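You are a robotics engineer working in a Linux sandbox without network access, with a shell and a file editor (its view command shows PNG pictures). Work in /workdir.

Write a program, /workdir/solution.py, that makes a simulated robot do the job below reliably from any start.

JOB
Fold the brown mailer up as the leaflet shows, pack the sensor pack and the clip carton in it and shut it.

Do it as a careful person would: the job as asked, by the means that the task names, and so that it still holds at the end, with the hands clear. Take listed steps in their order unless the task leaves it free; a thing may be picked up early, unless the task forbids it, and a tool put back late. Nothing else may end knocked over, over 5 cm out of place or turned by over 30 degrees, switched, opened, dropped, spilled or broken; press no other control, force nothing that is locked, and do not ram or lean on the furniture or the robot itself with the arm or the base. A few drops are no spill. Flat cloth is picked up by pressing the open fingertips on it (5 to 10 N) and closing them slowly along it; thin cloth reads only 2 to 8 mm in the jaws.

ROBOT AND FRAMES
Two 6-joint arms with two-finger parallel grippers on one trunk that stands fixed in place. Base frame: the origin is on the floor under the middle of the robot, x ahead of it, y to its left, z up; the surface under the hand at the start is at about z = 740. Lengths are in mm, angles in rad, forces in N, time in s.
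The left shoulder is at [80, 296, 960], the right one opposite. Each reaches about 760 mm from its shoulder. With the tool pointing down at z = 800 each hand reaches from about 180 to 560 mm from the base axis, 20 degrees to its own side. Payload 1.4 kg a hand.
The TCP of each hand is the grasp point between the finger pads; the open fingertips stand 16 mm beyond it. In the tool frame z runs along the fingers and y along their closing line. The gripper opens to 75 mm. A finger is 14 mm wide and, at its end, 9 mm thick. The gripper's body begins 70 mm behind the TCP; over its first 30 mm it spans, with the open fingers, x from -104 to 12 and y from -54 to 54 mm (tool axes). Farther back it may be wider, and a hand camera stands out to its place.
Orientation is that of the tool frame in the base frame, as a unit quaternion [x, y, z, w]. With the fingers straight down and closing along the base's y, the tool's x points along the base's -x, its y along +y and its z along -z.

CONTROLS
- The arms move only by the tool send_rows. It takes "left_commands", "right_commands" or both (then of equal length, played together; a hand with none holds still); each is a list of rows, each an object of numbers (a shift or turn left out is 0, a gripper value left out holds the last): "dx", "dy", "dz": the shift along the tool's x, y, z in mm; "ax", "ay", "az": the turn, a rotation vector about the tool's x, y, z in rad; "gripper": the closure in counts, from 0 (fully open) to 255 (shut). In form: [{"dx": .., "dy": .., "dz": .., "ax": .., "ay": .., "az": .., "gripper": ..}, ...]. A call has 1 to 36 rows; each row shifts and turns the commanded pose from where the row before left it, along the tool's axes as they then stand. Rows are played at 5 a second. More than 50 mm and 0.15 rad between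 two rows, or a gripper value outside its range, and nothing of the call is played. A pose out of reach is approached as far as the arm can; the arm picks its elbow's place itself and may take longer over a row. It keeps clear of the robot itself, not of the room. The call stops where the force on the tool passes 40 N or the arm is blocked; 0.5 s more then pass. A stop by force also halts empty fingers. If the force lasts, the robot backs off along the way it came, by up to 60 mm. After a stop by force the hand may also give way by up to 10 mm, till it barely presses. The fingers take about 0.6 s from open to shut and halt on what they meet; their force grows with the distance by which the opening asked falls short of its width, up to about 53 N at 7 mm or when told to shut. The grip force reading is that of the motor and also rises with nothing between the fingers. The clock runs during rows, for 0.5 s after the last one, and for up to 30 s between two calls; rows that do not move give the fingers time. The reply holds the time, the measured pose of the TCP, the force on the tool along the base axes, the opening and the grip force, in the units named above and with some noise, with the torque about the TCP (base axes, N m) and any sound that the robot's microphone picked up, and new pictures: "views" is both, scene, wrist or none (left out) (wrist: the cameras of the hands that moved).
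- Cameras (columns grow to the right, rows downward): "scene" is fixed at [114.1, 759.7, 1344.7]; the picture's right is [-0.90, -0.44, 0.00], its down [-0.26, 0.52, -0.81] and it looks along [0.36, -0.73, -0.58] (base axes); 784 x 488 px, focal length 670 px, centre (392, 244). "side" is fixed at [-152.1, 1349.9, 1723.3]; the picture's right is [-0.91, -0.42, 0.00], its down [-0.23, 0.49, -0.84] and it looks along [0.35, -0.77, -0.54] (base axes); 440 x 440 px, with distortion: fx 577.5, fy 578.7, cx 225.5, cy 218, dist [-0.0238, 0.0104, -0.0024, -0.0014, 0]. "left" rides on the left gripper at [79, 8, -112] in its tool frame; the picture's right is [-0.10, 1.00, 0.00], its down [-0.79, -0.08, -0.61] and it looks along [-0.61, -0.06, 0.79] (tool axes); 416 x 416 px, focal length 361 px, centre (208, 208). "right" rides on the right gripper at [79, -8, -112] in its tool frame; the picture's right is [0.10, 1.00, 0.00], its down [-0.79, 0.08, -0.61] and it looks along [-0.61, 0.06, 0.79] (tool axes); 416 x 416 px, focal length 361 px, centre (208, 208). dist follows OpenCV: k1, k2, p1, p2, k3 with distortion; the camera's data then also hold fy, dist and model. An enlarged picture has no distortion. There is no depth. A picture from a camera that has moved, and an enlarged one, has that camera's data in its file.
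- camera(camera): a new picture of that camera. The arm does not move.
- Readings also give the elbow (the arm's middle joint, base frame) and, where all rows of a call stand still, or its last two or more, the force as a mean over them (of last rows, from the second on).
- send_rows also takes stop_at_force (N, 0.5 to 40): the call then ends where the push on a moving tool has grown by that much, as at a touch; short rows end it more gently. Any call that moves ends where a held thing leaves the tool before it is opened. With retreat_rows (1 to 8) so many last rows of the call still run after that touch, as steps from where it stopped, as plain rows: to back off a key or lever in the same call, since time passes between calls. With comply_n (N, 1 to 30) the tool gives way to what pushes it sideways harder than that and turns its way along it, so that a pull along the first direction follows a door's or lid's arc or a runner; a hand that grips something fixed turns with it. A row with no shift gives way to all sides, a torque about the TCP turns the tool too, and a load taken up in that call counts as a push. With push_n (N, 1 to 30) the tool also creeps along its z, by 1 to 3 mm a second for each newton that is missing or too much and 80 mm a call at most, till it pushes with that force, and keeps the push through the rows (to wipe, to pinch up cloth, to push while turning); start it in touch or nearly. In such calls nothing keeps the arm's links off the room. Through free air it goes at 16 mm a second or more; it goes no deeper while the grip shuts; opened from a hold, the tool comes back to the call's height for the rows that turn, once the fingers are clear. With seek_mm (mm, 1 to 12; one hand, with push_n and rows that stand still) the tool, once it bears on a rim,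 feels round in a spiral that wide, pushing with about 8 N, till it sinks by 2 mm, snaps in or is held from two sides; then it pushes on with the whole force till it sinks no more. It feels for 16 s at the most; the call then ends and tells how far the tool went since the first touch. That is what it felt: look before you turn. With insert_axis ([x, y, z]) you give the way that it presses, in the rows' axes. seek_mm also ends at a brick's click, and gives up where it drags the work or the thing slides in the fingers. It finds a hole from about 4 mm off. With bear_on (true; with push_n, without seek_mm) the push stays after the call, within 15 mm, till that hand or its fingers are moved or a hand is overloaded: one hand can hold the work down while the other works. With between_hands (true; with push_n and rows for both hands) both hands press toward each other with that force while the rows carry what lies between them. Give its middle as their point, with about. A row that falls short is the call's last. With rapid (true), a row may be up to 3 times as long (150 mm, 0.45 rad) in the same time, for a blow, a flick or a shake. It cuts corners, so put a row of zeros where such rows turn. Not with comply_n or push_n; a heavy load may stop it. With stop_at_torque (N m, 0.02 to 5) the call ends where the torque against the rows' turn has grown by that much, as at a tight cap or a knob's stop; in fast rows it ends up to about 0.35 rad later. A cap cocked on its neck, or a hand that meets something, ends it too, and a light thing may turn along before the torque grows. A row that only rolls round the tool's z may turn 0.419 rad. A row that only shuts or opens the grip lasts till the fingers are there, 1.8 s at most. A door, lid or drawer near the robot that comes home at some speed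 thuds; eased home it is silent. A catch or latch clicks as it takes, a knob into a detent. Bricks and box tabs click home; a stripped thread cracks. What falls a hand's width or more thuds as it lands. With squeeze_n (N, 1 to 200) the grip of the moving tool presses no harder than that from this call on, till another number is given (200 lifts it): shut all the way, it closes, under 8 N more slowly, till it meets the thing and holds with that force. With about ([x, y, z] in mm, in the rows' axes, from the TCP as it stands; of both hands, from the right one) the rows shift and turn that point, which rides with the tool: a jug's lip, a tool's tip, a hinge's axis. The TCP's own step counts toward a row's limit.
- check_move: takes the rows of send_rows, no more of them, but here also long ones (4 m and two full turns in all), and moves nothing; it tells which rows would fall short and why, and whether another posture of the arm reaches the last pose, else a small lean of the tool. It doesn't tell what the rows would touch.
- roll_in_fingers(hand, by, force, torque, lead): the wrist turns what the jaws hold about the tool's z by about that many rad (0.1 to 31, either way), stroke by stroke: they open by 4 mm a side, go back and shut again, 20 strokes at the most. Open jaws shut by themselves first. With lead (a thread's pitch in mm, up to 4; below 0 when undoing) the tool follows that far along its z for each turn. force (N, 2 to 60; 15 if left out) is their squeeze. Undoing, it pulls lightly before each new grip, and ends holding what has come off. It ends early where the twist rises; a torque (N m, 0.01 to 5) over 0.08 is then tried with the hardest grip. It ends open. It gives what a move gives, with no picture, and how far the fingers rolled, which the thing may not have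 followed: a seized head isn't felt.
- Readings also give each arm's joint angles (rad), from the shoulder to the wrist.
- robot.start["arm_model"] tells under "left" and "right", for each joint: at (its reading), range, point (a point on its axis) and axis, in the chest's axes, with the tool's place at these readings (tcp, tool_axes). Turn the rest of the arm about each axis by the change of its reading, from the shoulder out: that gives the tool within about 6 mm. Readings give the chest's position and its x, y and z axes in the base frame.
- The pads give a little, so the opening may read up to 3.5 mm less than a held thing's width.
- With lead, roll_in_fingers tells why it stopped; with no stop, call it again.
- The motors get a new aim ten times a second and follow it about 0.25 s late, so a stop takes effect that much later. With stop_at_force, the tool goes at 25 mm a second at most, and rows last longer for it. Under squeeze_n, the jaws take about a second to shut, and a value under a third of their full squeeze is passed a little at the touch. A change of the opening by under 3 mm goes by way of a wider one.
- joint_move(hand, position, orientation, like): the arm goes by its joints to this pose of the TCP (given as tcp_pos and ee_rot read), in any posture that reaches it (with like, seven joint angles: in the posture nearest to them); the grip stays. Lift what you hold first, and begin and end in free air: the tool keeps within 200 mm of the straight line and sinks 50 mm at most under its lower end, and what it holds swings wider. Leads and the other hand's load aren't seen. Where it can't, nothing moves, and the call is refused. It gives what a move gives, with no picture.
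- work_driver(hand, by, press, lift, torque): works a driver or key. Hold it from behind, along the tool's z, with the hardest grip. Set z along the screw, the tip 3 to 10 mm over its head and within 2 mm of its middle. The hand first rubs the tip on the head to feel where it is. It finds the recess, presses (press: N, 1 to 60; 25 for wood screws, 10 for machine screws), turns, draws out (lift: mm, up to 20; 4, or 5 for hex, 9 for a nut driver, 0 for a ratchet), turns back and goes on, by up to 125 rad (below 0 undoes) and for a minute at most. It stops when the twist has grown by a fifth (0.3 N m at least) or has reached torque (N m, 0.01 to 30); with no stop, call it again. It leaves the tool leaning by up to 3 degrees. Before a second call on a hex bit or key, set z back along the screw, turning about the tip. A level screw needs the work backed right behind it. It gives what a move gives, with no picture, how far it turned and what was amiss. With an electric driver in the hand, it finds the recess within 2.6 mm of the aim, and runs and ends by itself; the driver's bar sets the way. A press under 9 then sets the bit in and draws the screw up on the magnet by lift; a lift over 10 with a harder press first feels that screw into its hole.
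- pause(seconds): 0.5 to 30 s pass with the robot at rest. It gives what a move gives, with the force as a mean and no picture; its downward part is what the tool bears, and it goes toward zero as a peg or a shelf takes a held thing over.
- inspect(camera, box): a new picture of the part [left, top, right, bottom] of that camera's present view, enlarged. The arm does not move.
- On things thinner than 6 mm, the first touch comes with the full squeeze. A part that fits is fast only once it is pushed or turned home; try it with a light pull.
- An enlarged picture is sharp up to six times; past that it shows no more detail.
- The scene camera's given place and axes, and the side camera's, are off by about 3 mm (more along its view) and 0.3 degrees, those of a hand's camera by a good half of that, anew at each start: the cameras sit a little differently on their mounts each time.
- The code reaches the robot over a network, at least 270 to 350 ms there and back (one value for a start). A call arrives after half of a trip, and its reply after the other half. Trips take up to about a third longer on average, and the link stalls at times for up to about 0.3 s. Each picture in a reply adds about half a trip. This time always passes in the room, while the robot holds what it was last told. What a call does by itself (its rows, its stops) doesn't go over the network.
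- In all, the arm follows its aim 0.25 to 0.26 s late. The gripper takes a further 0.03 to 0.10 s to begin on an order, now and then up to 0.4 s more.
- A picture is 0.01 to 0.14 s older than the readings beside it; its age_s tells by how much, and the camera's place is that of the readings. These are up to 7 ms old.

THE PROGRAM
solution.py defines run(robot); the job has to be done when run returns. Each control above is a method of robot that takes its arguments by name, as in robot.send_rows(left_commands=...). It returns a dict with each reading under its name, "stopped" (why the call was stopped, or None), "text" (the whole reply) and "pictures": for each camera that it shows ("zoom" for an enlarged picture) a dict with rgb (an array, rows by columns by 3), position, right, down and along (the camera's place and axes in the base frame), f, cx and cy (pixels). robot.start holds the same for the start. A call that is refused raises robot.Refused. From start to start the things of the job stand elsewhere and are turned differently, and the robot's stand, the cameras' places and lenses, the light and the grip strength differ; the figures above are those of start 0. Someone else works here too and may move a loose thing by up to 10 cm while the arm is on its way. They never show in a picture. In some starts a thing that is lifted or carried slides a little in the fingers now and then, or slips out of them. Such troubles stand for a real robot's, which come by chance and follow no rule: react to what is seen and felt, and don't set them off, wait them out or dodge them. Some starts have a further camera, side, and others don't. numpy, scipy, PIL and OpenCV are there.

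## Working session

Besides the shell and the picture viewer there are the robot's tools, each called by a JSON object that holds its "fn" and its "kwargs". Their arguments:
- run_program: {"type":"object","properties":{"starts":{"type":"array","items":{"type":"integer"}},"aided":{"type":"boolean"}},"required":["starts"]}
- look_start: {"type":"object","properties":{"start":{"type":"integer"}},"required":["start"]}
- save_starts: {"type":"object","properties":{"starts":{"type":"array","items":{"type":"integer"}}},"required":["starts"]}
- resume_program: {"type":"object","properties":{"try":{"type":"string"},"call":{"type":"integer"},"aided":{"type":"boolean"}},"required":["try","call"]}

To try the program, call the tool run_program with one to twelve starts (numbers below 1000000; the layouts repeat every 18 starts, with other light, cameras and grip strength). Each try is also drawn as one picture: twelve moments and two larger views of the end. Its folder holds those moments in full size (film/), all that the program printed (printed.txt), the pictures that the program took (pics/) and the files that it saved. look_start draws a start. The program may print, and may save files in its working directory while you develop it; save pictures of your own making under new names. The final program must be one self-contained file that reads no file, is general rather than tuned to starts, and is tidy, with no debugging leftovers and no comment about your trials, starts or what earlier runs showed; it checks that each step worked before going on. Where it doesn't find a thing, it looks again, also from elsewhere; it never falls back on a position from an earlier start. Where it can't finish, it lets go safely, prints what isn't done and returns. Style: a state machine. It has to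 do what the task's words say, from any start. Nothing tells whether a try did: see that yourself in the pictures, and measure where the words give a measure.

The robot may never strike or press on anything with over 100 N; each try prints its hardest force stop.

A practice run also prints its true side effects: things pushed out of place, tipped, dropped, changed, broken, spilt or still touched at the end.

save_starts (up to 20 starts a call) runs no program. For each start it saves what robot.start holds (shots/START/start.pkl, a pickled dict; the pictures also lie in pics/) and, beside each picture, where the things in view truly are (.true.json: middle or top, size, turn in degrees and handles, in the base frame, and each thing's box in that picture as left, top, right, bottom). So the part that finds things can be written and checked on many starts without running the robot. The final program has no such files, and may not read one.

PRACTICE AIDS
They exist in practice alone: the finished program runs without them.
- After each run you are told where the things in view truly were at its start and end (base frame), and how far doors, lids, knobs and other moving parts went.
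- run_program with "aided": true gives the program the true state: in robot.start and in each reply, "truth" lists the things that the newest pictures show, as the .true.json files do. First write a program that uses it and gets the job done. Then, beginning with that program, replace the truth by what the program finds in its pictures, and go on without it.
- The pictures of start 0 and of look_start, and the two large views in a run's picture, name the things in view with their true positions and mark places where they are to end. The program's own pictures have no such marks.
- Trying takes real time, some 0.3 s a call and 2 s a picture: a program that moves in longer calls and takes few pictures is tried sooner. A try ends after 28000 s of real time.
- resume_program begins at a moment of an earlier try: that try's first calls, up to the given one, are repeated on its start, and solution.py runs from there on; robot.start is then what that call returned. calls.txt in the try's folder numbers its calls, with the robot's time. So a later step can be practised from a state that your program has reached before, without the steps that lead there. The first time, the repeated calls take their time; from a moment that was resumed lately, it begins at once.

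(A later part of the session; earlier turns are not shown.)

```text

start 123: the program ran to its end; ended at 2269 s after 805 calls; force stops 0; side effects: none; picture: runs/071_start123/film.png
truly, at the start (base frame, mm): brown mailer middle [326.0, 162.0, 741.0], turned -106.0 degrees; sensor pack middle [505.0, 366.0, 748.0], turned -17.0 degrees; brown mailer inside top [330.0, 161.0, 742.0], turned -106.0 degrees; clip carton middle [350.0, -263.0, 748.0], turned -56.0 degrees; brown mailer right inner wall middle [277.0, -8.0, 741.0], turned to 0.0 degrees (shut 90.0, open 0.0); brown mailer right wall top middle [286.0, 21.0, 741.0], turned to 0.0 degrees (shut 90.0, open 0.0); brown mailer right outer wall middle [295.0, 51.0, 741.0], turned to -0.0 degrees (shut 90.0, open 0.0); brown mailer right back ear middle [374.0, 37.0, 741.0], turned to 0.0 degrees (shut 90.0, open 0.0); brown mailer right front ear middle [219.0, 81.0, 741.0], turned to -0.0 degrees (shut 90.0, open 0.0); brown mailer right lid wing middle [458.0, 21.0, 741.0], turned to 0.0 degrees (shut 90.0, open 0.0); brown mailer back wall middle [406.0, 139.0, 741.0], turned to -0.0 degrees (shut 90.0, open 0.0); brown mailer front wall middle [247.0, 184.0, 741.0], turned to 0.0 degrees (shut 90.0, open 0.0); brown mailer lid middle [484.0, 117.0, 741.0], turned to -0.0 degrees (shut 90.0, open 0.0); brown mailer left front ear middle [278.0, 287.0, 741.0], turned to -0.0 degrees (shut 90.0, open 0.0); brown mailer left inner wall middle [375.0, 332.0, 741.0], turned to 0.0 degrees (shut 90.0, open 0.0); brown mailer left wall top middle [366.0, 302.0, 741.0], turned to 0.0 degrees (shut 90.0, open 0.0)
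truly, at the end (base frame, mm): brown mailer middle [397.0, 0.0, 741.0], turned -90.0 degrees; brown mailer right wall top middle [397.0, -83.0, 799.0], turned to 88.6 degrees (shut 90.0, open 0.0); brown mailer left wall top middle [397.0, 84.0, 799.0], turned to 89.1 degrees (shut 90.0, open 0.0); brown mailer right outer wall middle [397.0, -86.0, 770.0], turned to 89.5 degrees (shut 90.0, open 0.0); brown mailer left outer wall middle [397.0, 86.0, 770.0], turned to 89.5 degrees (shut 90.0, open 0.0); brown mailer right inner wall middle [397.0, -81.0, 771.0], turned to 90.7 degrees (shut 90.0, open 0.0); brown mailer left lid wing middle [396.0, 78.0, 775.0], turned to 89.0 degrees (shut 90.0, open 0.0); brown mailer left inner wall middle [397.0, 81.0, 771.0], turned to 90.2 degrees (shut 90.0, open 0.0); brown mailer lid middle [397.0, 0.0, 797.0], turned to 91.0 degrees (shut 90.0, open 0.0); brown mailer front wall middle [342.0, 0.0, 770.0], turned to 86.8 degrees (shut 90.0, open 0.0); brown mailer tuck flap middle [345.0, 0.0, 769.0], turned to 88.6 degrees (shut 90.0, open 0.0); brown mailer back wall middle [450.0, 0.0, 770.0], turned to 91.3 degrees (shut 90.0, open 0.0)
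truly, parts that move: brown mailer right inner wall turns from 90 (shut) to 0 (open) degrees: 0 at the start, 0 to 106.9 on the way, 90.7 at the end; brown mailer right wall top turns from 90 (shut) to 0 (open) degrees: 0 at the start, 0 to 102.8 on the way, 88.6 at the end; brown mailer right outer wall turns from 90 (shut) to 0 (open) degrees: -0 at the start, -3.2 to 90.7 on the way, 89.5 at the end; brown mailer right back ear turns from 90 (shut) to 0 (open) degrees: 0 at the start, -13.5 to 159.6 on the way, 89.6 at the end; brown mailer right front ear turns from 90 (shut) to 0 (open) degrees: -0 at the start, -8.6 to 162.1 on the way, 89.5 at the end; brown mailer right lid wing turns from 90 (shut) to 0 (open) degrees: 0 at the start, -1.4 to 122.2 on the way, 89 at the end; brown mailer back wall turns from 90 (shut) to 0 (open) degrees: -0 at the start, -0 to 150.4 on the way, 91.3 at the end; brown mailer front wall turns from 90 (shut) to 0 (open) degrees: 0 at the start, -35.5 to 145.2 on the way, 86.8 at the end

start 124: the program ran to its end; ended at 2108 s after 735 calls; force stops 0; side effects: none; picture: runs/071_start124/film.png
truly, at the start (base frame, mm): brown mailer middle [325.0, 67.0, 741.0], turned -59.0 degrees; sensor pack middle [532.0, 208.0, 750.0], turned -51.0 degrees; brown mailer inside top [328.0, 69.0, 742.0], turned -59.0 degrees; clip carton middle [479.0, -207.0, 748.0], turned -144.0 degrees; brown mailer left lid wing middle [414.0, 238.0, 741.0], turned to 0.0 degrees (shut 90.0, open 0.0); brown mailer left inner wall middle [232.0, 218.0, 741.0], turned to 0.0 degrees (shut 90.0, open 0.0); brown mailer left back ear middle [338.0, 201.0, 741.0], turned to 0.0 degrees (shut 90.0, open 0.0); brown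 mailer left wall top middle [248.0, 192.0, 741.0], turned to 0.0 degrees (shut 90.0, open 0.0); brown mailer right front ear middle [311.0, -66.0, 741.0], turned to -0.0 degrees (shut 90.0, open 0.0); brown mailer left outer wall middle [265.0, 165.0, 741.0], turned to 0.0 degrees (shut 90.0, open 0.0); brown mailer right inner wall middle [417.0, -84.0, 741.0], turned to -0.0 degrees (shut 90.0, open 0.0)
truly, at the end (base frame, mm): brown mailer right wall top middle [390.0, -89.0, 799.0], turned to 88.4 degrees (shut 90.0, open 0.0); brown mailer left wall top middle [396.0, 78.0, 799.0], turned to 89.5 degrees (shut 90.0, open 0.0); brown mailer right outer wall middle [390.0, -92.0, 770.0], turned to 89.5 degrees (shut 90.0, open 0.0); brown mailer right lid wing middle [390.0, -83.0, 775.0], turned to 89.0 degrees (shut 90.0, open 0.0); brown mailer right inner wall middle [390.0, -86.0, 771.0], turned to 90.9 degrees (shut 90.0, open 0.0); brown mailer left outer wall middle [396.0, 80.0, 770.0], turned to 89.5 degrees (shut 90.0, open 0.0); brown mailer left inner wall middle [396.0, 75.0, 771.0], turned to 89.8 degrees (shut 90.0, open 0.0); brown mailer lid middle [393.0, -6.0, 797.0], turned to 90.9 degrees (shut 90.0, open 0.0); brown mailer front wall middle [338.0, -4.0, 770.0], turned to 87.6 degrees (shut 90.0, open 0.0); brown mailer tuck flap middle [341.0, -4.0, 769.0], turned to 88.6 degrees (shut 90.0, open 0.0); brown mailer back wall middle [446.0, -8.0, 770.0], turned to 91.3 degrees (shut 90.0, open 0.0)
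truly, parts that move: brown mailer left lid wing turns from 90 (shut) to 0 (open) degrees: 0 at the start, -1.8 to 121.2 on the way, 89 at the end; brown mailer left inner wall turns from 90 (shut) to 0 (open) degrees: 0 at the start, -0.1 to 107.5 on the way, 89.8 at the end; brown mailer left back ear turns from 90 (shut) to 0 (open) degrees: 0 at the start, -37.8 to 160.1 on the way, 89.5 at the end; brown mailer left wall top turns from 90 (shut) to 0 (open) degrees: 0 at the start, -0.1 to 102.3 on the way, 89.5 at the end; brown mailer right front ear turns from 90 (shut) to 0 (open) degrees: -0 at the start, -11.8 to 171.4 on the way, 89.5 at the end; brown mailer left outer wall turns from 90 (shut) to 0 (open) degrees: 0 at the start, -3 to 90.4 on the way, 89.5 at the end; brown mailer right inner wall turns from 90 (shut) to 0 (open) degrees: -0 at the start, -0 to 107.4 on the way, 90.9 at the end; brown mailer left front ear turns from 90 (shut) to 0 (open) degrees: -0 at the start, -11.8 to 166.8 on the way, 89.5 at the end

start 125: the program ran to its end; ended at 2121 s after 760 calls; force stops 0; side effects: none; picture: runs/071_start125/film.png
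truly, at the start (base frame, mm): brown mailer middle [387.0, 68.0, 741.0], turned -149.0 degrees; sensor pack middle [382.0, 270.0, 748.0], turned -12.0 degrees; brown mailer inside top [389.0, 65.0, 742.0], turned -149.0 degrees; clip carton middle [284.0, -147.0, 748.0], turned -23.0 degrees; brown mailer right wall top middle [262.0, -8.0, 741.0], turned to 0.0 degrees (shut 90.0, open 0.0); brown mailer right inner wall middle [236.0, -24.0, 741.0], turned to 0.0 degrees (shut 90.0, open 0.0); brown mailer right outer wall middle [289.0, 8.0, 741.0], turned to -0.0 degrees (shut 90.0, open 0.0); brown mailer right back ear middle [338.0, -56.0, 741.0], turned to 0.0 degrees (shut 90.0, open 0.0); brown mailer right front ear middle [254.0, 82.0, 741.0], turned to -0.0 degrees (shut 90.0, open 0.0); brown mailer right lid wing middle [389.0, -125.0, 741.0], turned to 0.0 degrees (shut 90.0, open 0.0); brown mailer front wall middle [344.0, 138.0, 741.0], turned to 0.0 degrees (shut 90.0, open 0.0); brown mailer back wall middle [430.0, -2.0, 741.0], turned to -0.0 degrees (shut 90.0, open 0.0); brown mailer left front ear middle [436.0, 193.0, 741.0], turned to -0.0 degrees (shut 90.0, open 0.0); brown mailer lid middle [472.0, -72.0, 741.0], turned to -0.0 degrees (shut 90.0, open 0.0); brown mailer left outer wall middle [485.0, 128.0, 741.0], turned to -0.0 degrees (shut 90.0, open 0.0); brown mailer tuck flap middle [513.0, -138.0, 741.0], turned to -0.0 degrees (shut 90.0, open 0.0)
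truly, at the end (base frame, mm): brown mailer middle [389.0, -3.0, 741.0], turned -92.0 degrees; brown mailer right wall top middle [386.0, -86.0, 799.0], turned to 87.6 degrees (shut 90.0, open 0.0); brown mailer left wall top middle [392.0, 81.0, 799.0], turned to 88.2 degrees (shut 90.0, open 0.0); brown mailer right outer wall middle [386.0, -89.0, 770.0], turned to 89.5 degrees (shut 90.0, open 0.0); brown mailer right inner wall middle [386.0, -83.0, 771.0], turned to 91.7 degrees (shut 90.0, open 0.0); brown mailer right lid wing middle [387.0, -80.0, 775.0], turned to 89.0 degrees (shut 90.0, open 0.0); brown mailer left outer wall middle [392.0, 83.0, 770.0], turned to 89.5 degrees (shut 90.0, open 0.0); brown mailer left inner wall middle [392.0, 78.0, 771.0], turned to 91.1 degrees (shut 90.0, open 0.0); brown mailer left lid wing middle [393.0, 75.0, 775.0], turned to 89.0 degrees (shut 90.0, open 0.0); brown mailer lid middle [390.0, -3.0, 797.0], turned to 92.6 degrees (shut 90.0, open 0.0); brown mailer front wall middle [335.0, -1.0, 770.0], turned to 89.8 degrees (shut 90.0, open 0.0); brown mailer tuck flap middle [338.0, -1.0, 769.0], turned to 86.8 degrees (shut 90.0, open 0.0); brown mailer back wall middle [442.0, -4.0, 770.0], turned to 89.6 degrees (shut 90.0, open 0.0)
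truly, parts that move: brown mailer right wall top turns from 90 (shut) to 0 (open) degrees: 0 at the start, 0 to 103 on the way, 87.6 at the end; brown mailer right inner wall turns from 90 (shut) to 0 (open) degrees: 0 at the start, 0 to 108.1 on the way, 91.7 at the end; brown mailer right outer wall turns from 90 (shut) to 0 (open) degrees: -0 at the start, -2.4 to 90.7 on the way, 89.5 at the end; brown mailer right back ear turns from 90 (shut) to 0 (open) degrees: 0 at the start, -18.2 to 160.3 on the way, 89.5 at the end; brown mailer right front ear turns from 90 (shut) to 0 (open) degrees: -0 at the start, -6.6 to 161.1 on the way, 89.5 at the end; brown mailer right lid wing turns from 90 (shut) to 0 (open) degrees: 0 at the start, -1.4 to 121.9 on the way, 89 at the end; brown mailer front wall turns from 90 (shut) to 0 (open) degrees: 0 at the start, -36.4 to 144.1 on the way, 89.8 at the end; brown mailer back wall turns from 90 (shut) to 0 (open) degrees: -0 at the start, -0 to 152 on the way, 89.6 at the end

start 5041: the program ran to its end; ended at 2279 s after 829 calls; force stops 0; side effects: none; picture: runs/071_start5041/film.png
truly, at the start (base frame, mm): brown mailer middle [537.0, -11.0, 741.0], turned 106.0 degrees; sensor pack middle [510.0, 335.0, 748.0], turned 54.0 degrees; brown mailer inside top [533.0, -12.0, 742.0], turned 106.0 degrees; clip carton middle [343.0, -330.0, 748.0], turned 5.0 degrees; brown mailer tuck flap middle [304.0, -78.0, 741.0], turned to -0.0 degrees (shut 90.0, open 0.0); brown mailer left lid wing middle [406.0, -152.0, 741.0], turned to 0.0 degrees (shut 90.0, open 0.0); brown mailer lid middle [380.0, -56.0, 741.0], turned to -0.0 degrees (shut 90.0, open 0.0); brown mailer right lid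 wing middle [351.0, 39.0, 741.0], turned to 0.0 degrees (shut 90.0, open 0.0); brown mailer left back ear middle [489.0, -136.0, 741.0], turned to 0.0 degrees (shut 90.0, open 0.0); brown mailer back wall middle [458.0, -34.0, 741.0], turned to -0.0 degrees (shut 90.0, open 0.0); brown mailer right back ear middle [430.0, 69.0, 741.0], turned to 0.0 degrees (shut 90.0, open 0.0); brown mailer left outer wall middle [569.0, -121.0, 741.0], turned to -0.0 degrees (shut 90.0, open 0.0); brown mailer left wall top middle [578.0, -151.0, 741.0], turned to 0.0 degrees (shut 90.0, open 0.0); brown mailer left inner wall middle [586.0, -181.0, 741.0], turned to 0.0 degrees (shut 90.0, open 0.0); brown mailer right outer wall middle [505.0, 100.0, 741.0], turned to -0.0 degrees (shut 90.0, open 0.0); brown mailer right wall top middle [496.0, 130.0, 741.0], turned to 0.0 degrees (shut 90.0, open 0.0)
truly, at the end (base frame, mm): brown mailer right wall top middle [389.0, -89.0, 799.0], turned to 89.1 degrees (shut 90.0, open 0.0); brown mailer left wall top middle [387.0, 78.0, 799.0], turned to 89.3 degrees (shut 90.0, open 0.0); brown mailer right outer wall middle [389.0, -91.0, 770.0], turned to 89.5 degrees (shut 90.0, open 0.0); brown mailer right inner wall middle [389.0, -86.0, 771.0], turned to 90.2 degrees (shut 90.0, open 0.0); brown mailer left outer wall middle [387.0, 81.0, 770.0], turned to 89.5 degrees (shut 90.0, open 0.0); brown mailer left inner wall middle [387.0, 76.0, 771.0], turned to 90.0 degrees (shut 90.0, open 0.0); brown mailer left lid wing middle [388.0, 73.0, 775.0], turned to 89.0 degrees (shut 90.0, open 0.0); brown mailer lid middle [389.0, -5.0, 797.0], turned to 92.3 degrees (shut 90.0, open 0.0); brown mailer front wall middle [335.0,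 -6.0, 770.0], turned to 90.6 degrees (shut 90.0, open 0.0); brown mailer tuck flap middle [337.0, -6.0, 769.0], turned to 87.2 degrees (shut 90.0, open 0.0); brown mailer back wall middle [442.0, -5.0, 770.0], turned to 89.9 degrees (shut 90.0, open 0.0)
truly, parts that move: brown mailer tuck flap turns from 90 (shut) to 0 (open) degrees: -0 at the start, -6.3 to 114.2 on the way, 87.2 at the end; brown mailer left lid wing turns from 90 (shut) to 0 (open) degrees: 0 at the start, -1.9 to 120.7 on the way, 89 at the end; brown mailer lid turns from 90 (shut) to 0 (open) degrees: -0 at the start, -81 to 97.9 on the way, 92.3 at the end; brown mailer right lid wing turns from 90 (shut) to 0 (open) degrees: 0 at the start, -1.5 to 122 on the way, 89 at the end; brown mailer left back ear turns from 90 (shut) to 0 (open) degrees: 0 at the start, -42.3 to 156.3 on the way, 89.5 at the end; brown mailer back wall turns from 90 (shut) to 0 (open) degrees: -0 at the start, -0 to 153.4 on the way, 89.9 at the end; brown mailer right back ear turns from 90 (shut) to 0 (open) degrees: 0 at the start, -42.3 to 160.1 on the way, 89.4 at the end; brown mailer left outer wall turns from 90 (shut) to 0 (open) degrees: -0 at the start, -2.1 to 90.4 on the way, 89.5 at the end

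start 23456: the program ran to its end; ended at 2039 s after 726 calls; force stops 0; side effects: none; picture: runs/071_start23456/film.png
truly, at the start (base frame, mm): brown mailer middle [440.0, 150.0, 741.0], turned -114.0 degrees; sensor pack middle [463.0, 444.0, 748.0], turned 76.0 degrees; brown mailer inside top [444.0, 148.0, 742.0], turned -114.0 degrees; clip carton middle [571.0, -158.0, 748.0], turned -128.0 degrees; brown mailer left front ear middle [409.0, 280.0, 741.0], turned to -0.0 degrees (shut 90.0, open 0.0); brown mailer front wall middle [365.0, 183.0, 741.0], turned to 0.0 degrees (shut 90.0, open 0.0); brown mailer left outer wall middle [486.0, 255.0, 741.0], turned to -0.0 degrees (shut 90.0, open 0.0); brown mailer left wall top middle [498.0, 284.0, 741.0], turned to 0.0 degrees (shut 90.0, open 0.0); brown mailer left inner wall middle [511.0, 312.0, 741.0], turned to 0.0 degrees (shut 90.0, open 0.0); brown mailer right front ear middle [323.0, 84.0, 741.0], turned to -0.0 degrees (shut 90.0, open 0.0); brown mailer left back ear middle [557.0, 216.0, 741.0], turned to 0.0 degrees (shut 90.0, open 0.0); brown mailer back wall middle [516.0, 117.0, 741.0], turned to -0.0 degrees (shut 90.0, open 0.0); brown mailer right outer wall middle [394.0, 44.0, 741.0], turned to -0.0 degrees (shut 90.0, open 0.0); brown mailer right wall top middle [382.0, 16.0, 741.0], turned to 0.0 degrees (shut 90.0, open 0.0); brown mailer right back ear middle [472.0, 20.0, 741.0], turned to 0.0 degrees (shut 90.0, open 0.0); brown mailer right inner wall middle [369.0, -13.0, 741.0], turned to 0.0 degrees (shut 90.0, open 0.0)
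truly, at the end (base frame, mm): brown mailer right wall top middle [381.0, -88.0, 799.0], turned to 88.3 degrees (shut 90.0, open 0.0); brown mailer left wall top middle [389.0, 80.0, 799.0], turned to 87.5 degrees (shut 90.0, open 0.0); brown mailer right outer wall middle [381.0, -90.0, 770.0], turned to 89.5 degrees (shut 90.0, open 0.0); brown mailer right inner wall middle [381.0, -85.0, 771.0], turned to 91.0 degrees (shut 90.0, open 0.0); brown mailer left outer wall middle [389.0, 82.0, 770.0], turned to 89.5 degrees (shut 90.0, open 0.0); brown mailer left inner wall middle [389.0, 77.0, 771.0], turned to 91.8 degrees (shut 90.0, open 0.0); brown mailer lid middle [385.0, -4.0, 797.0], turned to 91.0 degrees (shut 90.0, open 0.0); brown mailer front wall middle [330.0, -1.0, 770.0], turned to 87.0 degrees (shut 90.0, open 0.0); brown mailer tuck flap middle [333.0, -1.0, 769.0], turned to 88.6 degrees (shut 90.0, open 0.0); brown mailer back wall middle [438.0, -7.0, 770.0], turned to 91.3 degrees (shut 90.0, open 0.0)
truly, parts that move: brown mailer left front ear turns from 90 (shut) to 0 (open) degrees: -0 at the start, -9.6 to 165.6 on the way, 89.5 at the end; brown mailer front wall turns from 90 (shut) to 0 (open) degrees: 0 at the start, -33.9 to 145.7 on the way, 87 at the end; brown mailer left outer wall turns from 90 (shut) to 0 (open) degrees: -0 at the start, -2.6 to 90.5 on the way, 89.5 at the end; brown mailer left wall top turns from 90 (shut) to 0 (open) degrees: 0 at the start, 0 to 102.6 on the way, 87.5 at the end; brown mailer left inner wall turns from 90 (shut) to 0 (open) degrees: 0 at the start, 0 to 106.8 on the way, 91.8 at the end; brown mailer right front ear turns from 90 (shut) to 0 (open) degrees: -0 at the start, -9.6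 to 162.3 on the way, 89.5 at the end; brown mailer left back ear turns from 90 (shut) to 0 (open) degrees: 0 at the start, -35.4 to 156.9 on the way, 89.5 at the end; brown mailer back wall turns from 90 (shut) to 0 (open) degrees: -0 at the start, -0 to 151.8 on the way, 91.3 at the end

start 70007: the program ran to its end; ended at 2281 s after 815 calls; force stops 0; side effects: none; picture: runs/071_start70007/film.png
truly, at the start (base frame, mm): brown mailer middle [372.0, -50.0, 741.0], turned -70.0 degrees; sensor pack middle [329.0, 347.0, 748.0], turned -22.0 degrees; brown mailer inside top [375.0, -49.0, 742.0], turned -70.0 degrees; clip carton middle [328.0, -361.0, 748.0], turned -117.0 degrees; brown mailer right front ear middle [333.0, -178.0, 741.0], turned to -0.0 degrees (shut 90.0, open 0.0); brown mailer right inner wall middle [433.0, -216.0, 741.0], turned to 0.0 degrees (shut 90.0, open 0.0); brown mailer right wall top middle [422.0, -187.0, 741.0], turned to 0.0 degrees (shut 90.0, open 0.0); brown mailer left inner wall middle [310.0, 116.0, 741.0], turned to 0.0 degrees (shut 90.0, open 0.0); brown mailer right outer wall middle [411.0, -158.0, 741.0], turned to -0.0 degrees (shut 90.0, open 0.0)
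truly, at the end (base frame, mm): brown mailer middle [392.0, -4.0, 741.0], turned -92.0 degrees; brown mailer right wall top middle [389.0, -88.0, 799.0], turned to 88.3 degrees (shut 90.0, open 0.0); brown mailer left wall top middle [395.0, 80.0, 799.0], turned to 89.0 degrees (shut 90.0, open 0.0); brown mailer right outer wall middle [389.0, -90.0, 770.0], turned to 89.5 degrees (shut 90.0, open 0.0); brown mailer right inner wall middle [389.0, -85.0, 771.0], turned to 91.0 degrees (shut 90.0, open 0.0); brown mailer left outer wall middle [396.0, 82.0, 770.0], turned to 89.5 degrees (shut 90.0, open 0.0); brown mailer left lid wing middle [396.0, 74.0, 775.0], turned to 89.0 degrees (shut 90.0, open 0.0); brown mailer left inner wall middle [395.0, 77.0, 771.0], turned to 90.3 degrees (shut 90.0, open 0.0); brown mailer lid middle [393.0, -4.0, 797.0], turned to 91.8 degrees (shut 90.0, open 0.0); brown mailer front wall middle [339.0, -2.0, 770.0], turned to 90.1 degrees (shut 90.0, open 0.0); brown mailer tuck flap middle [341.0, -2.0, 769.0], turned to 87.7 degrees (shut 90.0, open 0.0); brown mailer back wall middle [446.0, -6.0, 770.0], turned to 90.4 degrees (shut 90.0, open 0.0)
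truly, parts that move: brown mailer right front ear turns from 90 (shut) to 0 (open) degrees: -0 at the start, -11.1 to 160.7 on the way, 89.5 at the end; brown mailer right inner wall turns from 90 (shut) to 0 (open) degrees: 0 at the start, 0 to 106.9 on the way, 91 at the end; brown mailer right wall top turns from 90 (shut) to 0 (open) degrees: 0 at the start, 0 to 103 on the way, 88.3 at the end; brown mailer left inner wall turns from 90 (shut) to 0 (open) degrees: 0 at the start, 0 to 109.9 on the way, 90.3 at the end; brown mailer right outer wall turns from 90 (shut) to 0 (open) degrees: -0 at the start, -2.3 to 90.6 on the way, 89.5 at the end; brown mailer left wall top turns from 90 (shut) to 0 (open) degrees: 0 at the start, -0.1 to 102.6 on the way, 89 at the end; brown mailer left outer wall turns from 90 (shut) to 0 (open) degrees: -0 at the start, -3.2 to 90.4 on the way, 89.5 at the end; brown mailer left back ear turns from 90 (shut) to 0 (open) degrees: 0 at the start, -37.5 to 154 on the way, 89.4 at the end
park clip carton: the fingers came down on the clip carton
pack sensor pack: the arm was stopped: stopped in row 4 (left hand): the held thing left the tool; the commanded pose is now the measured one

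start 314159: the program ran to its end; ended at 2122 s after 761 calls; force stops 0; side effects: none; picture: runs/071_start314159/film.png
truly, at the start (base frame, mm): brown mailer middle [372.0, -50.0, 741.0], turned -70.0 degrees; sensor pack middle [329.0, 347.0, 748.0], turned -22.0 degrees; brown mailer inside top [375.0, -49.0, 742.0], turned -70.0 degrees; clip carton middle [328.0, -361.0, 748.0], turned -117.0 degrees; brown mailer left inner wall middle [310.0, 116.0, 741.0], turned to 0.0 degrees (shut 90.0, open 0.0); brown mailer left wall top middle [321.0, 87.0, 741.0], turned to 0.0 degrees (shut 90.0, open 0.0); brown mailer left outer wall middle [332.0, 58.0, 741.0], turned to -0.0 degrees (shut 90.0, open 0.0); brown mailer left back ear middle [410.0, 78.0, 741.0], turned to 0.0 degrees (shut 90.0, open 0.0); brown mailer left front ear middle [259.0, 22.0, 741.0], turned to -0.0 degrees (shut 90.0, open 0.0); brown mailer right front ear middle [333.0, -178.0, 741.0], turned to -0.0 degrees (shut 90.0, open 0.0); brown mailer front wall middle [294.0, -79.0, 741.0], turned to 0.0 degrees (shut 90.0, open 0.0); brown mailer left lid wing middle [492.0, 100.0, 741.0], turned to 0.0 degrees (shut 90.0, open 0.0); brown mailer back wall middle [449.0, -22.0, 741.0], turned to -0.0 degrees (shut 90.0, open 0.0); brown mailer right outer wall middle [411.0, -158.0, 741.0], turned to -0.0 degrees (shut 90.0, open 0.0); brown mailer right wall top middle [422.0, -187.0, 741.0], turned to 0.0 degrees (shut 90.0, open 0.0); brown mailer right inner wall middle [433.0, -216.0, 741.0], turned to 0.0 degrees (shut 90.0, open 0.0)
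truly, at the end (base frame, mm): brown mailer right wall top middle [391.0, -87.0, 799.0], turned to 88.3 degrees (shut 90.0, open 0.0); brown mailer left wall top middle [394.0, 81.0, 799.0], turned to 87.5 degrees (shut 90.0, open 0.0); brown mailer right outer wall middle [391.0, -89.0, 770.0], turned to 89.5 degrees (shut 90.0, open 0.0); brown mailer right inner wall middle [391.0, -84.0, 771.0], turned to 90.9 degrees (shut 90.0, open 0.0); brown mailer left outer wall middle [394.0, 83.0, 770.0], turned to 89.5 degrees (shut 90.0, open 0.0); brown mailer left lid wing middle [393.0, 75.0, 775.0], turned to 89.0 degrees (shut 90.0, open 0.0); brown mailer left inner wall middle [394.0, 78.0, 771.0], turned to 91.8 degrees (shut 90.0, open 0.0); brown mailer lid middle [392.0, -3.0, 797.0], turned to 90.9 degrees (shut 90.0, open 0.0); brown mailer front wall middle [338.0, -2.0, 770.0], turned to 87.8 degrees (shut 90.0, open 0.0); brown mailer tuck flap middle [341.0, -2.0, 769.0], turned to 88.6 degrees (shut 90.0, open 0.0); brown mailer back wall middle [445.0, -4.0, 770.0], turned to 91.3 degrees (shut 90.0, open 0.0)
truly, parts that move: brown mailer left inner wall turns from 90 (shut) to 0 (open) degrees: 0 at the start, 0 to 108.1 on the way, 91.8 at the end; brown mailer left wall top turns from 90 (shut) to 0 (open) degrees: 0 at the start, 0 to 102.8 on the way, 87.5 at the end; brown mailer left outer wall turns from 90 (shut) to 0 (open) degrees: -0 at the start, -3.1 to 90.5 on the way, 89.5 at the end; brown mailer left back ear turns from 90 (shut) to 0 (open) degrees: 0 at the start, -40.9 to 159.2 on the way, 89.5 at the end; brown mailer left front ear turns from 90 (shut) to 0 (open) degrees: -0 at the start, -9.8 to 163.8 on the way, 89.5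 at the end; brown mailer right front ear turns from 90 (shut) to 0 (open) degrees: -0 at the start, -9.9 to 164.4 on the way, 89.5 at the end; brown mailer front wall turns from 90 (shut) to 0 (open) degrees: 0 at the start, -32.2 to 145.8 on the way, 87.8 at the end; brown mailer left lid wing turns from 90 (shut) to 0 (open) degrees: 0 at the start, -1.8 to 120.1 on the way, 89 at the end
park sensor pack: the arm was stopped: stopped in row 4 (left hand): the held thing left the tool; the commanded pose is now the measured one

start 600013: the program ran to its end; ended at 2175 s after 782 calls; force stops 0; side effects: none; picture: runs/071_start600013/film.png
truly, at the start (base frame, mm): brown mailer middle [537.0, -11.0, 741.0], turned 106.0 degrees; sensor pack middle [510.0, 335.0, 748.0], turned 54.0 degrees; brown mailer inside top [533.0, -12.0, 742.0], turned 106.0 degrees; clip carton middle [343.0, -330.0, 748.0], turned 5.0 degrees; brown mailer tuck flap middle [304.0, -78.0, 741.0], turned to -0.0 degrees (shut 90.0, open 0.0); brown mailer lid middle [380.0, -56.0, 741.0], turned to -0.0 degrees (shut 90.0, open 0.0); brown mailer left lid wing middle [406.0, -152.0, 741.0], turned to 0.0 degrees (shut 90.0, open 0.0); brown mailer right lid wing middle [351.0, 39.0, 741.0], turned to 0.0 degrees (shut 90.0, open 0.0); brown mailer back wall middle [458.0, -34.0, 741.0], turned to -0.0 degrees (shut 90.0, open 0.0); brown mailer left back ear middle [489.0, -136.0, 741.0], turned to 0.0 degrees (shut 90.0, open 0.0); brown mailer right back ear middle [430.0, 69.0, 741.0], turned to 0.0 degrees (shut 90.0, open 0.0); brown mailer left outer wall middle [569.0, -121.0, 741.0], turned to -0.0 degrees (shut 90.0, open 0.0); brown mailer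 left wall top middle [578.0, -151.0, 741.0], turned to 0.0 degrees (shut 90.0, open 0.0); brown mailer left inner wall middle [586.0, -181.0, 741.0], turned to 0.0 degrees (shut 90.0, open 0.0); brown mailer right outer wall middle [505.0, 100.0, 741.0], turned to -0.0 degrees (shut 90.0, open 0.0); brown mailer right wall top middle [496.0, 130.0, 741.0], turned to 0.0 degrees (shut 90.0, open 0.0)
truly, at the end (base frame, mm): brown mailer right wall top middle [387.0, -92.0, 799.0], turned to 87.8 degrees (shut 90.0, open 0.0); brown mailer right outer wall middle [387.0, -94.0, 770.0], turned to 89.5 degrees (shut 90.0, open 0.0); brown mailer left wall top middle [398.0, 76.0, 799.0], turned to 87.9 degrees (shut 90.0, open 0.0); brown mailer right inner wall middle [387.0, -89.0, 771.0], turned to 91.5 degrees (shut 90.0, open 0.0); brown mailer left outer wall middle [398.0, 78.0, 770.0], turned to 89.5 degrees (shut 90.0, open 0.0); brown mailer left inner wall middle [398.0, 73.0, 771.0], turned to 91.3 degrees (shut 90.0, open 0.0); brown mailer lid middle [392.0, -8.0, 797.0], turned to 91.0 degrees (shut 90.0, open 0.0); brown mailer front wall middle [338.0, -4.0, 770.0], turned to 88.2 degrees (shut 90.0, open 0.0); brown mailer tuck flap middle [341.0, -4.0, 769.0], turned to 88.6 degrees (shut 90.0, open 0.0); brown mailer back wall middle [445.0, -12.0, 770.0], turned to 91.3 degrees (shut 90.0, open 0.0)
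truly, parts that move: brown mailer tuck flap turns from 90 (shut) to 0 (open) degrees: -0 at the start, -4.5 to 116.8 on the way, 88.6 at the end; brown mailer lid turns from 90 (shut) to 0 (open) degrees: -0 at the start, -80.6 to 91 on the way, 91 at the end; brown mailer left lid wing turns from 90 (shut) to 0 (open) degrees: 0 at the start, -2.1 to 120.1 on the way, 89 at the end; brown mailer right lid wing turns from 90 (shut) to 0 (open) degrees: 0 at the start, -1.4 to 121.6 on the way, 89 at the end; brown mailer back wall turns from 90 (shut) to 0 (open) degrees: -0 at the start, -0 to 152.4 on the way, 91.3 at the end; brown mailer left back ear turns from 90 (shut) to 0 (open) degrees: 0 at the start, -38 to 159.3 on the way, 89.5 at the end; brown mailer right back ear turns from 90 (shut) to 0 (open) degrees: 0 at the start, -38 to 160 on the way, 89.5 at the end; brown mailer left outer wall turns from 90 (shut) to 0 (open) degrees: -0 at the start, -2.4 to 90.5 on the way, 89.5 at the end

start 987655: the program ran to its end; ended at 2155 s after 782 calls; force stops 0; side effects: none; picture: runs/071_start987655/film.png
truly, at the start (base frame, mm): brown mailer middle [481.0, -60.0, 741.0], turned 11.0 degrees; sensor pack middle [446.0, 373.0, 748.0], turned -16.0 degrees; brown mailer inside top [481.0, -56.0, 742.0], turned 11.0 degrees; clip carton middle [400.0, -306.0, 748.0], turned -127.0 degrees; brown mailer left lid wing middle [352.0, 83.0, 741.0], turned to 0.0 degrees (shut 90.0, open 0.0); brown mailer left back ear middle [361.0, -1.0, 741.0], turned to 0.0 degrees (shut 90.0, open 0.0); brown mailer lid middle [449.0, 101.0, 741.0], turned to -0.0 degrees (shut 90.0, open 0.0); brown mailer tuck flap middle [434.0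, 178.0, 741.0], turned to -0.0 degrees (shut 90.0, open 0.0); brown mailer back wall middle [465.0, 21.0, 741.0], turned to -0.0 degrees (shut 90.0, open 0.0); brown mailer left outer wall middle [369.0, -82.0, 741.0], turned to -0.0 degrees (shut 90.0, open 0.0); brown mailer left wall top middle [338.0, -88.0, 741.0], turned to -0.0 degrees (shut 90.0, open 0.0); brown mailer left inner wall middle [308.0, -94.0, 741.0], turned to -0.0 degrees (shut 90.0, open 0.0); brown mailer right lid wing middle [546.0, 122.0, 741.0], turned to 0.0 degrees (shut 90.0, open 0.0); brown mailer right back ear middle [570.0, 41.0, 741.0], turned to 0.0 degrees (shut 90.0, open 0.0); brown mailer left front ear middle [393.0, -160.0, 741.0], turned to -0.0 degrees (shut 90.0, open 0.0); brown mailer front wall middle [498.0, -140.0, 741.0], turned to 0.0 degrees (shut 90.0, open 0.0)
truly, at the end (base frame, mm): brown mailer middle [392.0, -5.0, 741.0], turned -91.0 degrees; brown mailer right wall top middle [391.0, -88.0, 799.0], turned to 89.6 degrees (shut 90.0, open 0.0); brown mailer left wall top middle [393.0, 79.0, 799.0], turned to 88.1 degrees (shut 90.0, open 0.0); brown mailer right outer wall middle [391.0, -91.0, 770.0], turned to 89.5 degrees (shut 90.0, open 0.0); brown mailer right inner wall middle [391.0, -85.0, 771.0], turned to 89.7 degrees (shut 90.0, open 0.0); brown mailer right lid wing middle [393.0, -82.0, 775.0], turned to 89.0 degrees (shut 90.0, open 0.0); brown mailer left outer wall middle [393.0, 81.0, 770.0], turned to 89.5 degrees (shut 90.0, open 0.0); brown mailer left inner wall middle [393.0, 76.0, 771.0], turned to 91.1 degrees (shut 90.0, open 0.0); brown mailer left lid wing middle [395.0, 73.0, 775.0], turned to 89.0 degrees (shut 90.0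, open 0.0); brown mailer lid middle [394.0, -5.0, 797.0], turned to 92.9 degrees (shut 90.0, open 0.0); brown mailer front wall middle [339.0, -4.0, 770.0], turned to 91.3 degrees (shut 90.0, open 0.0); brown mailer tuck flap middle [341.0, -4.0, 769.0], turned to 86.5 degrees (shut 90.0, open 0.0); brown mailer back wall middle [446.0, -5.0, 770.0], turned to 89.2 degrees (shut 90.0, open 0.0)
truly, parts that move: brown mailer left lid wing turns from 90 (shut) to 0 (open) degrees: 0 at the start, -2.1 to 120.4 on the way, 89 at the end; brown mailer left back ear turns from 90 (shut) to 0 (open) degrees: 0 at the start, -34.6 to 159.9 on the way, 89.4 at the end; brown mailer lid turns from 90 (shut) to 0 (open) degrees: -0 at the start, -80.1 to 98 on the way, 92.9 at the end; brown mailer tuck flap turns from 90 (shut) to 0 (open) degrees: -0 at the start, -1.9 to 109.6 on the way, 86.5 at the end; brown mailer back wall turns from 90 (shut) to 0 (open) degrees: -0 at the start, -0 to 151.7 on the way, 89.2 at the end; brown mailer left outer wall turns from 90 (shut) to 0 (open) degrees: -0 at the start, -3.2 to 90.3 on the way, 89.5 at the end; brown mailer left wall top turns from 90 (shut) to 0 (open) degrees: -0 at the start, -0.1 to 101.9 on the way, 88.1 at the end; brown mailer left inner wall turns from 90 (shut) to 0 (open) degrees: -0 at the start, -0 to 107.5 on the way, 91.1 at the end
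```

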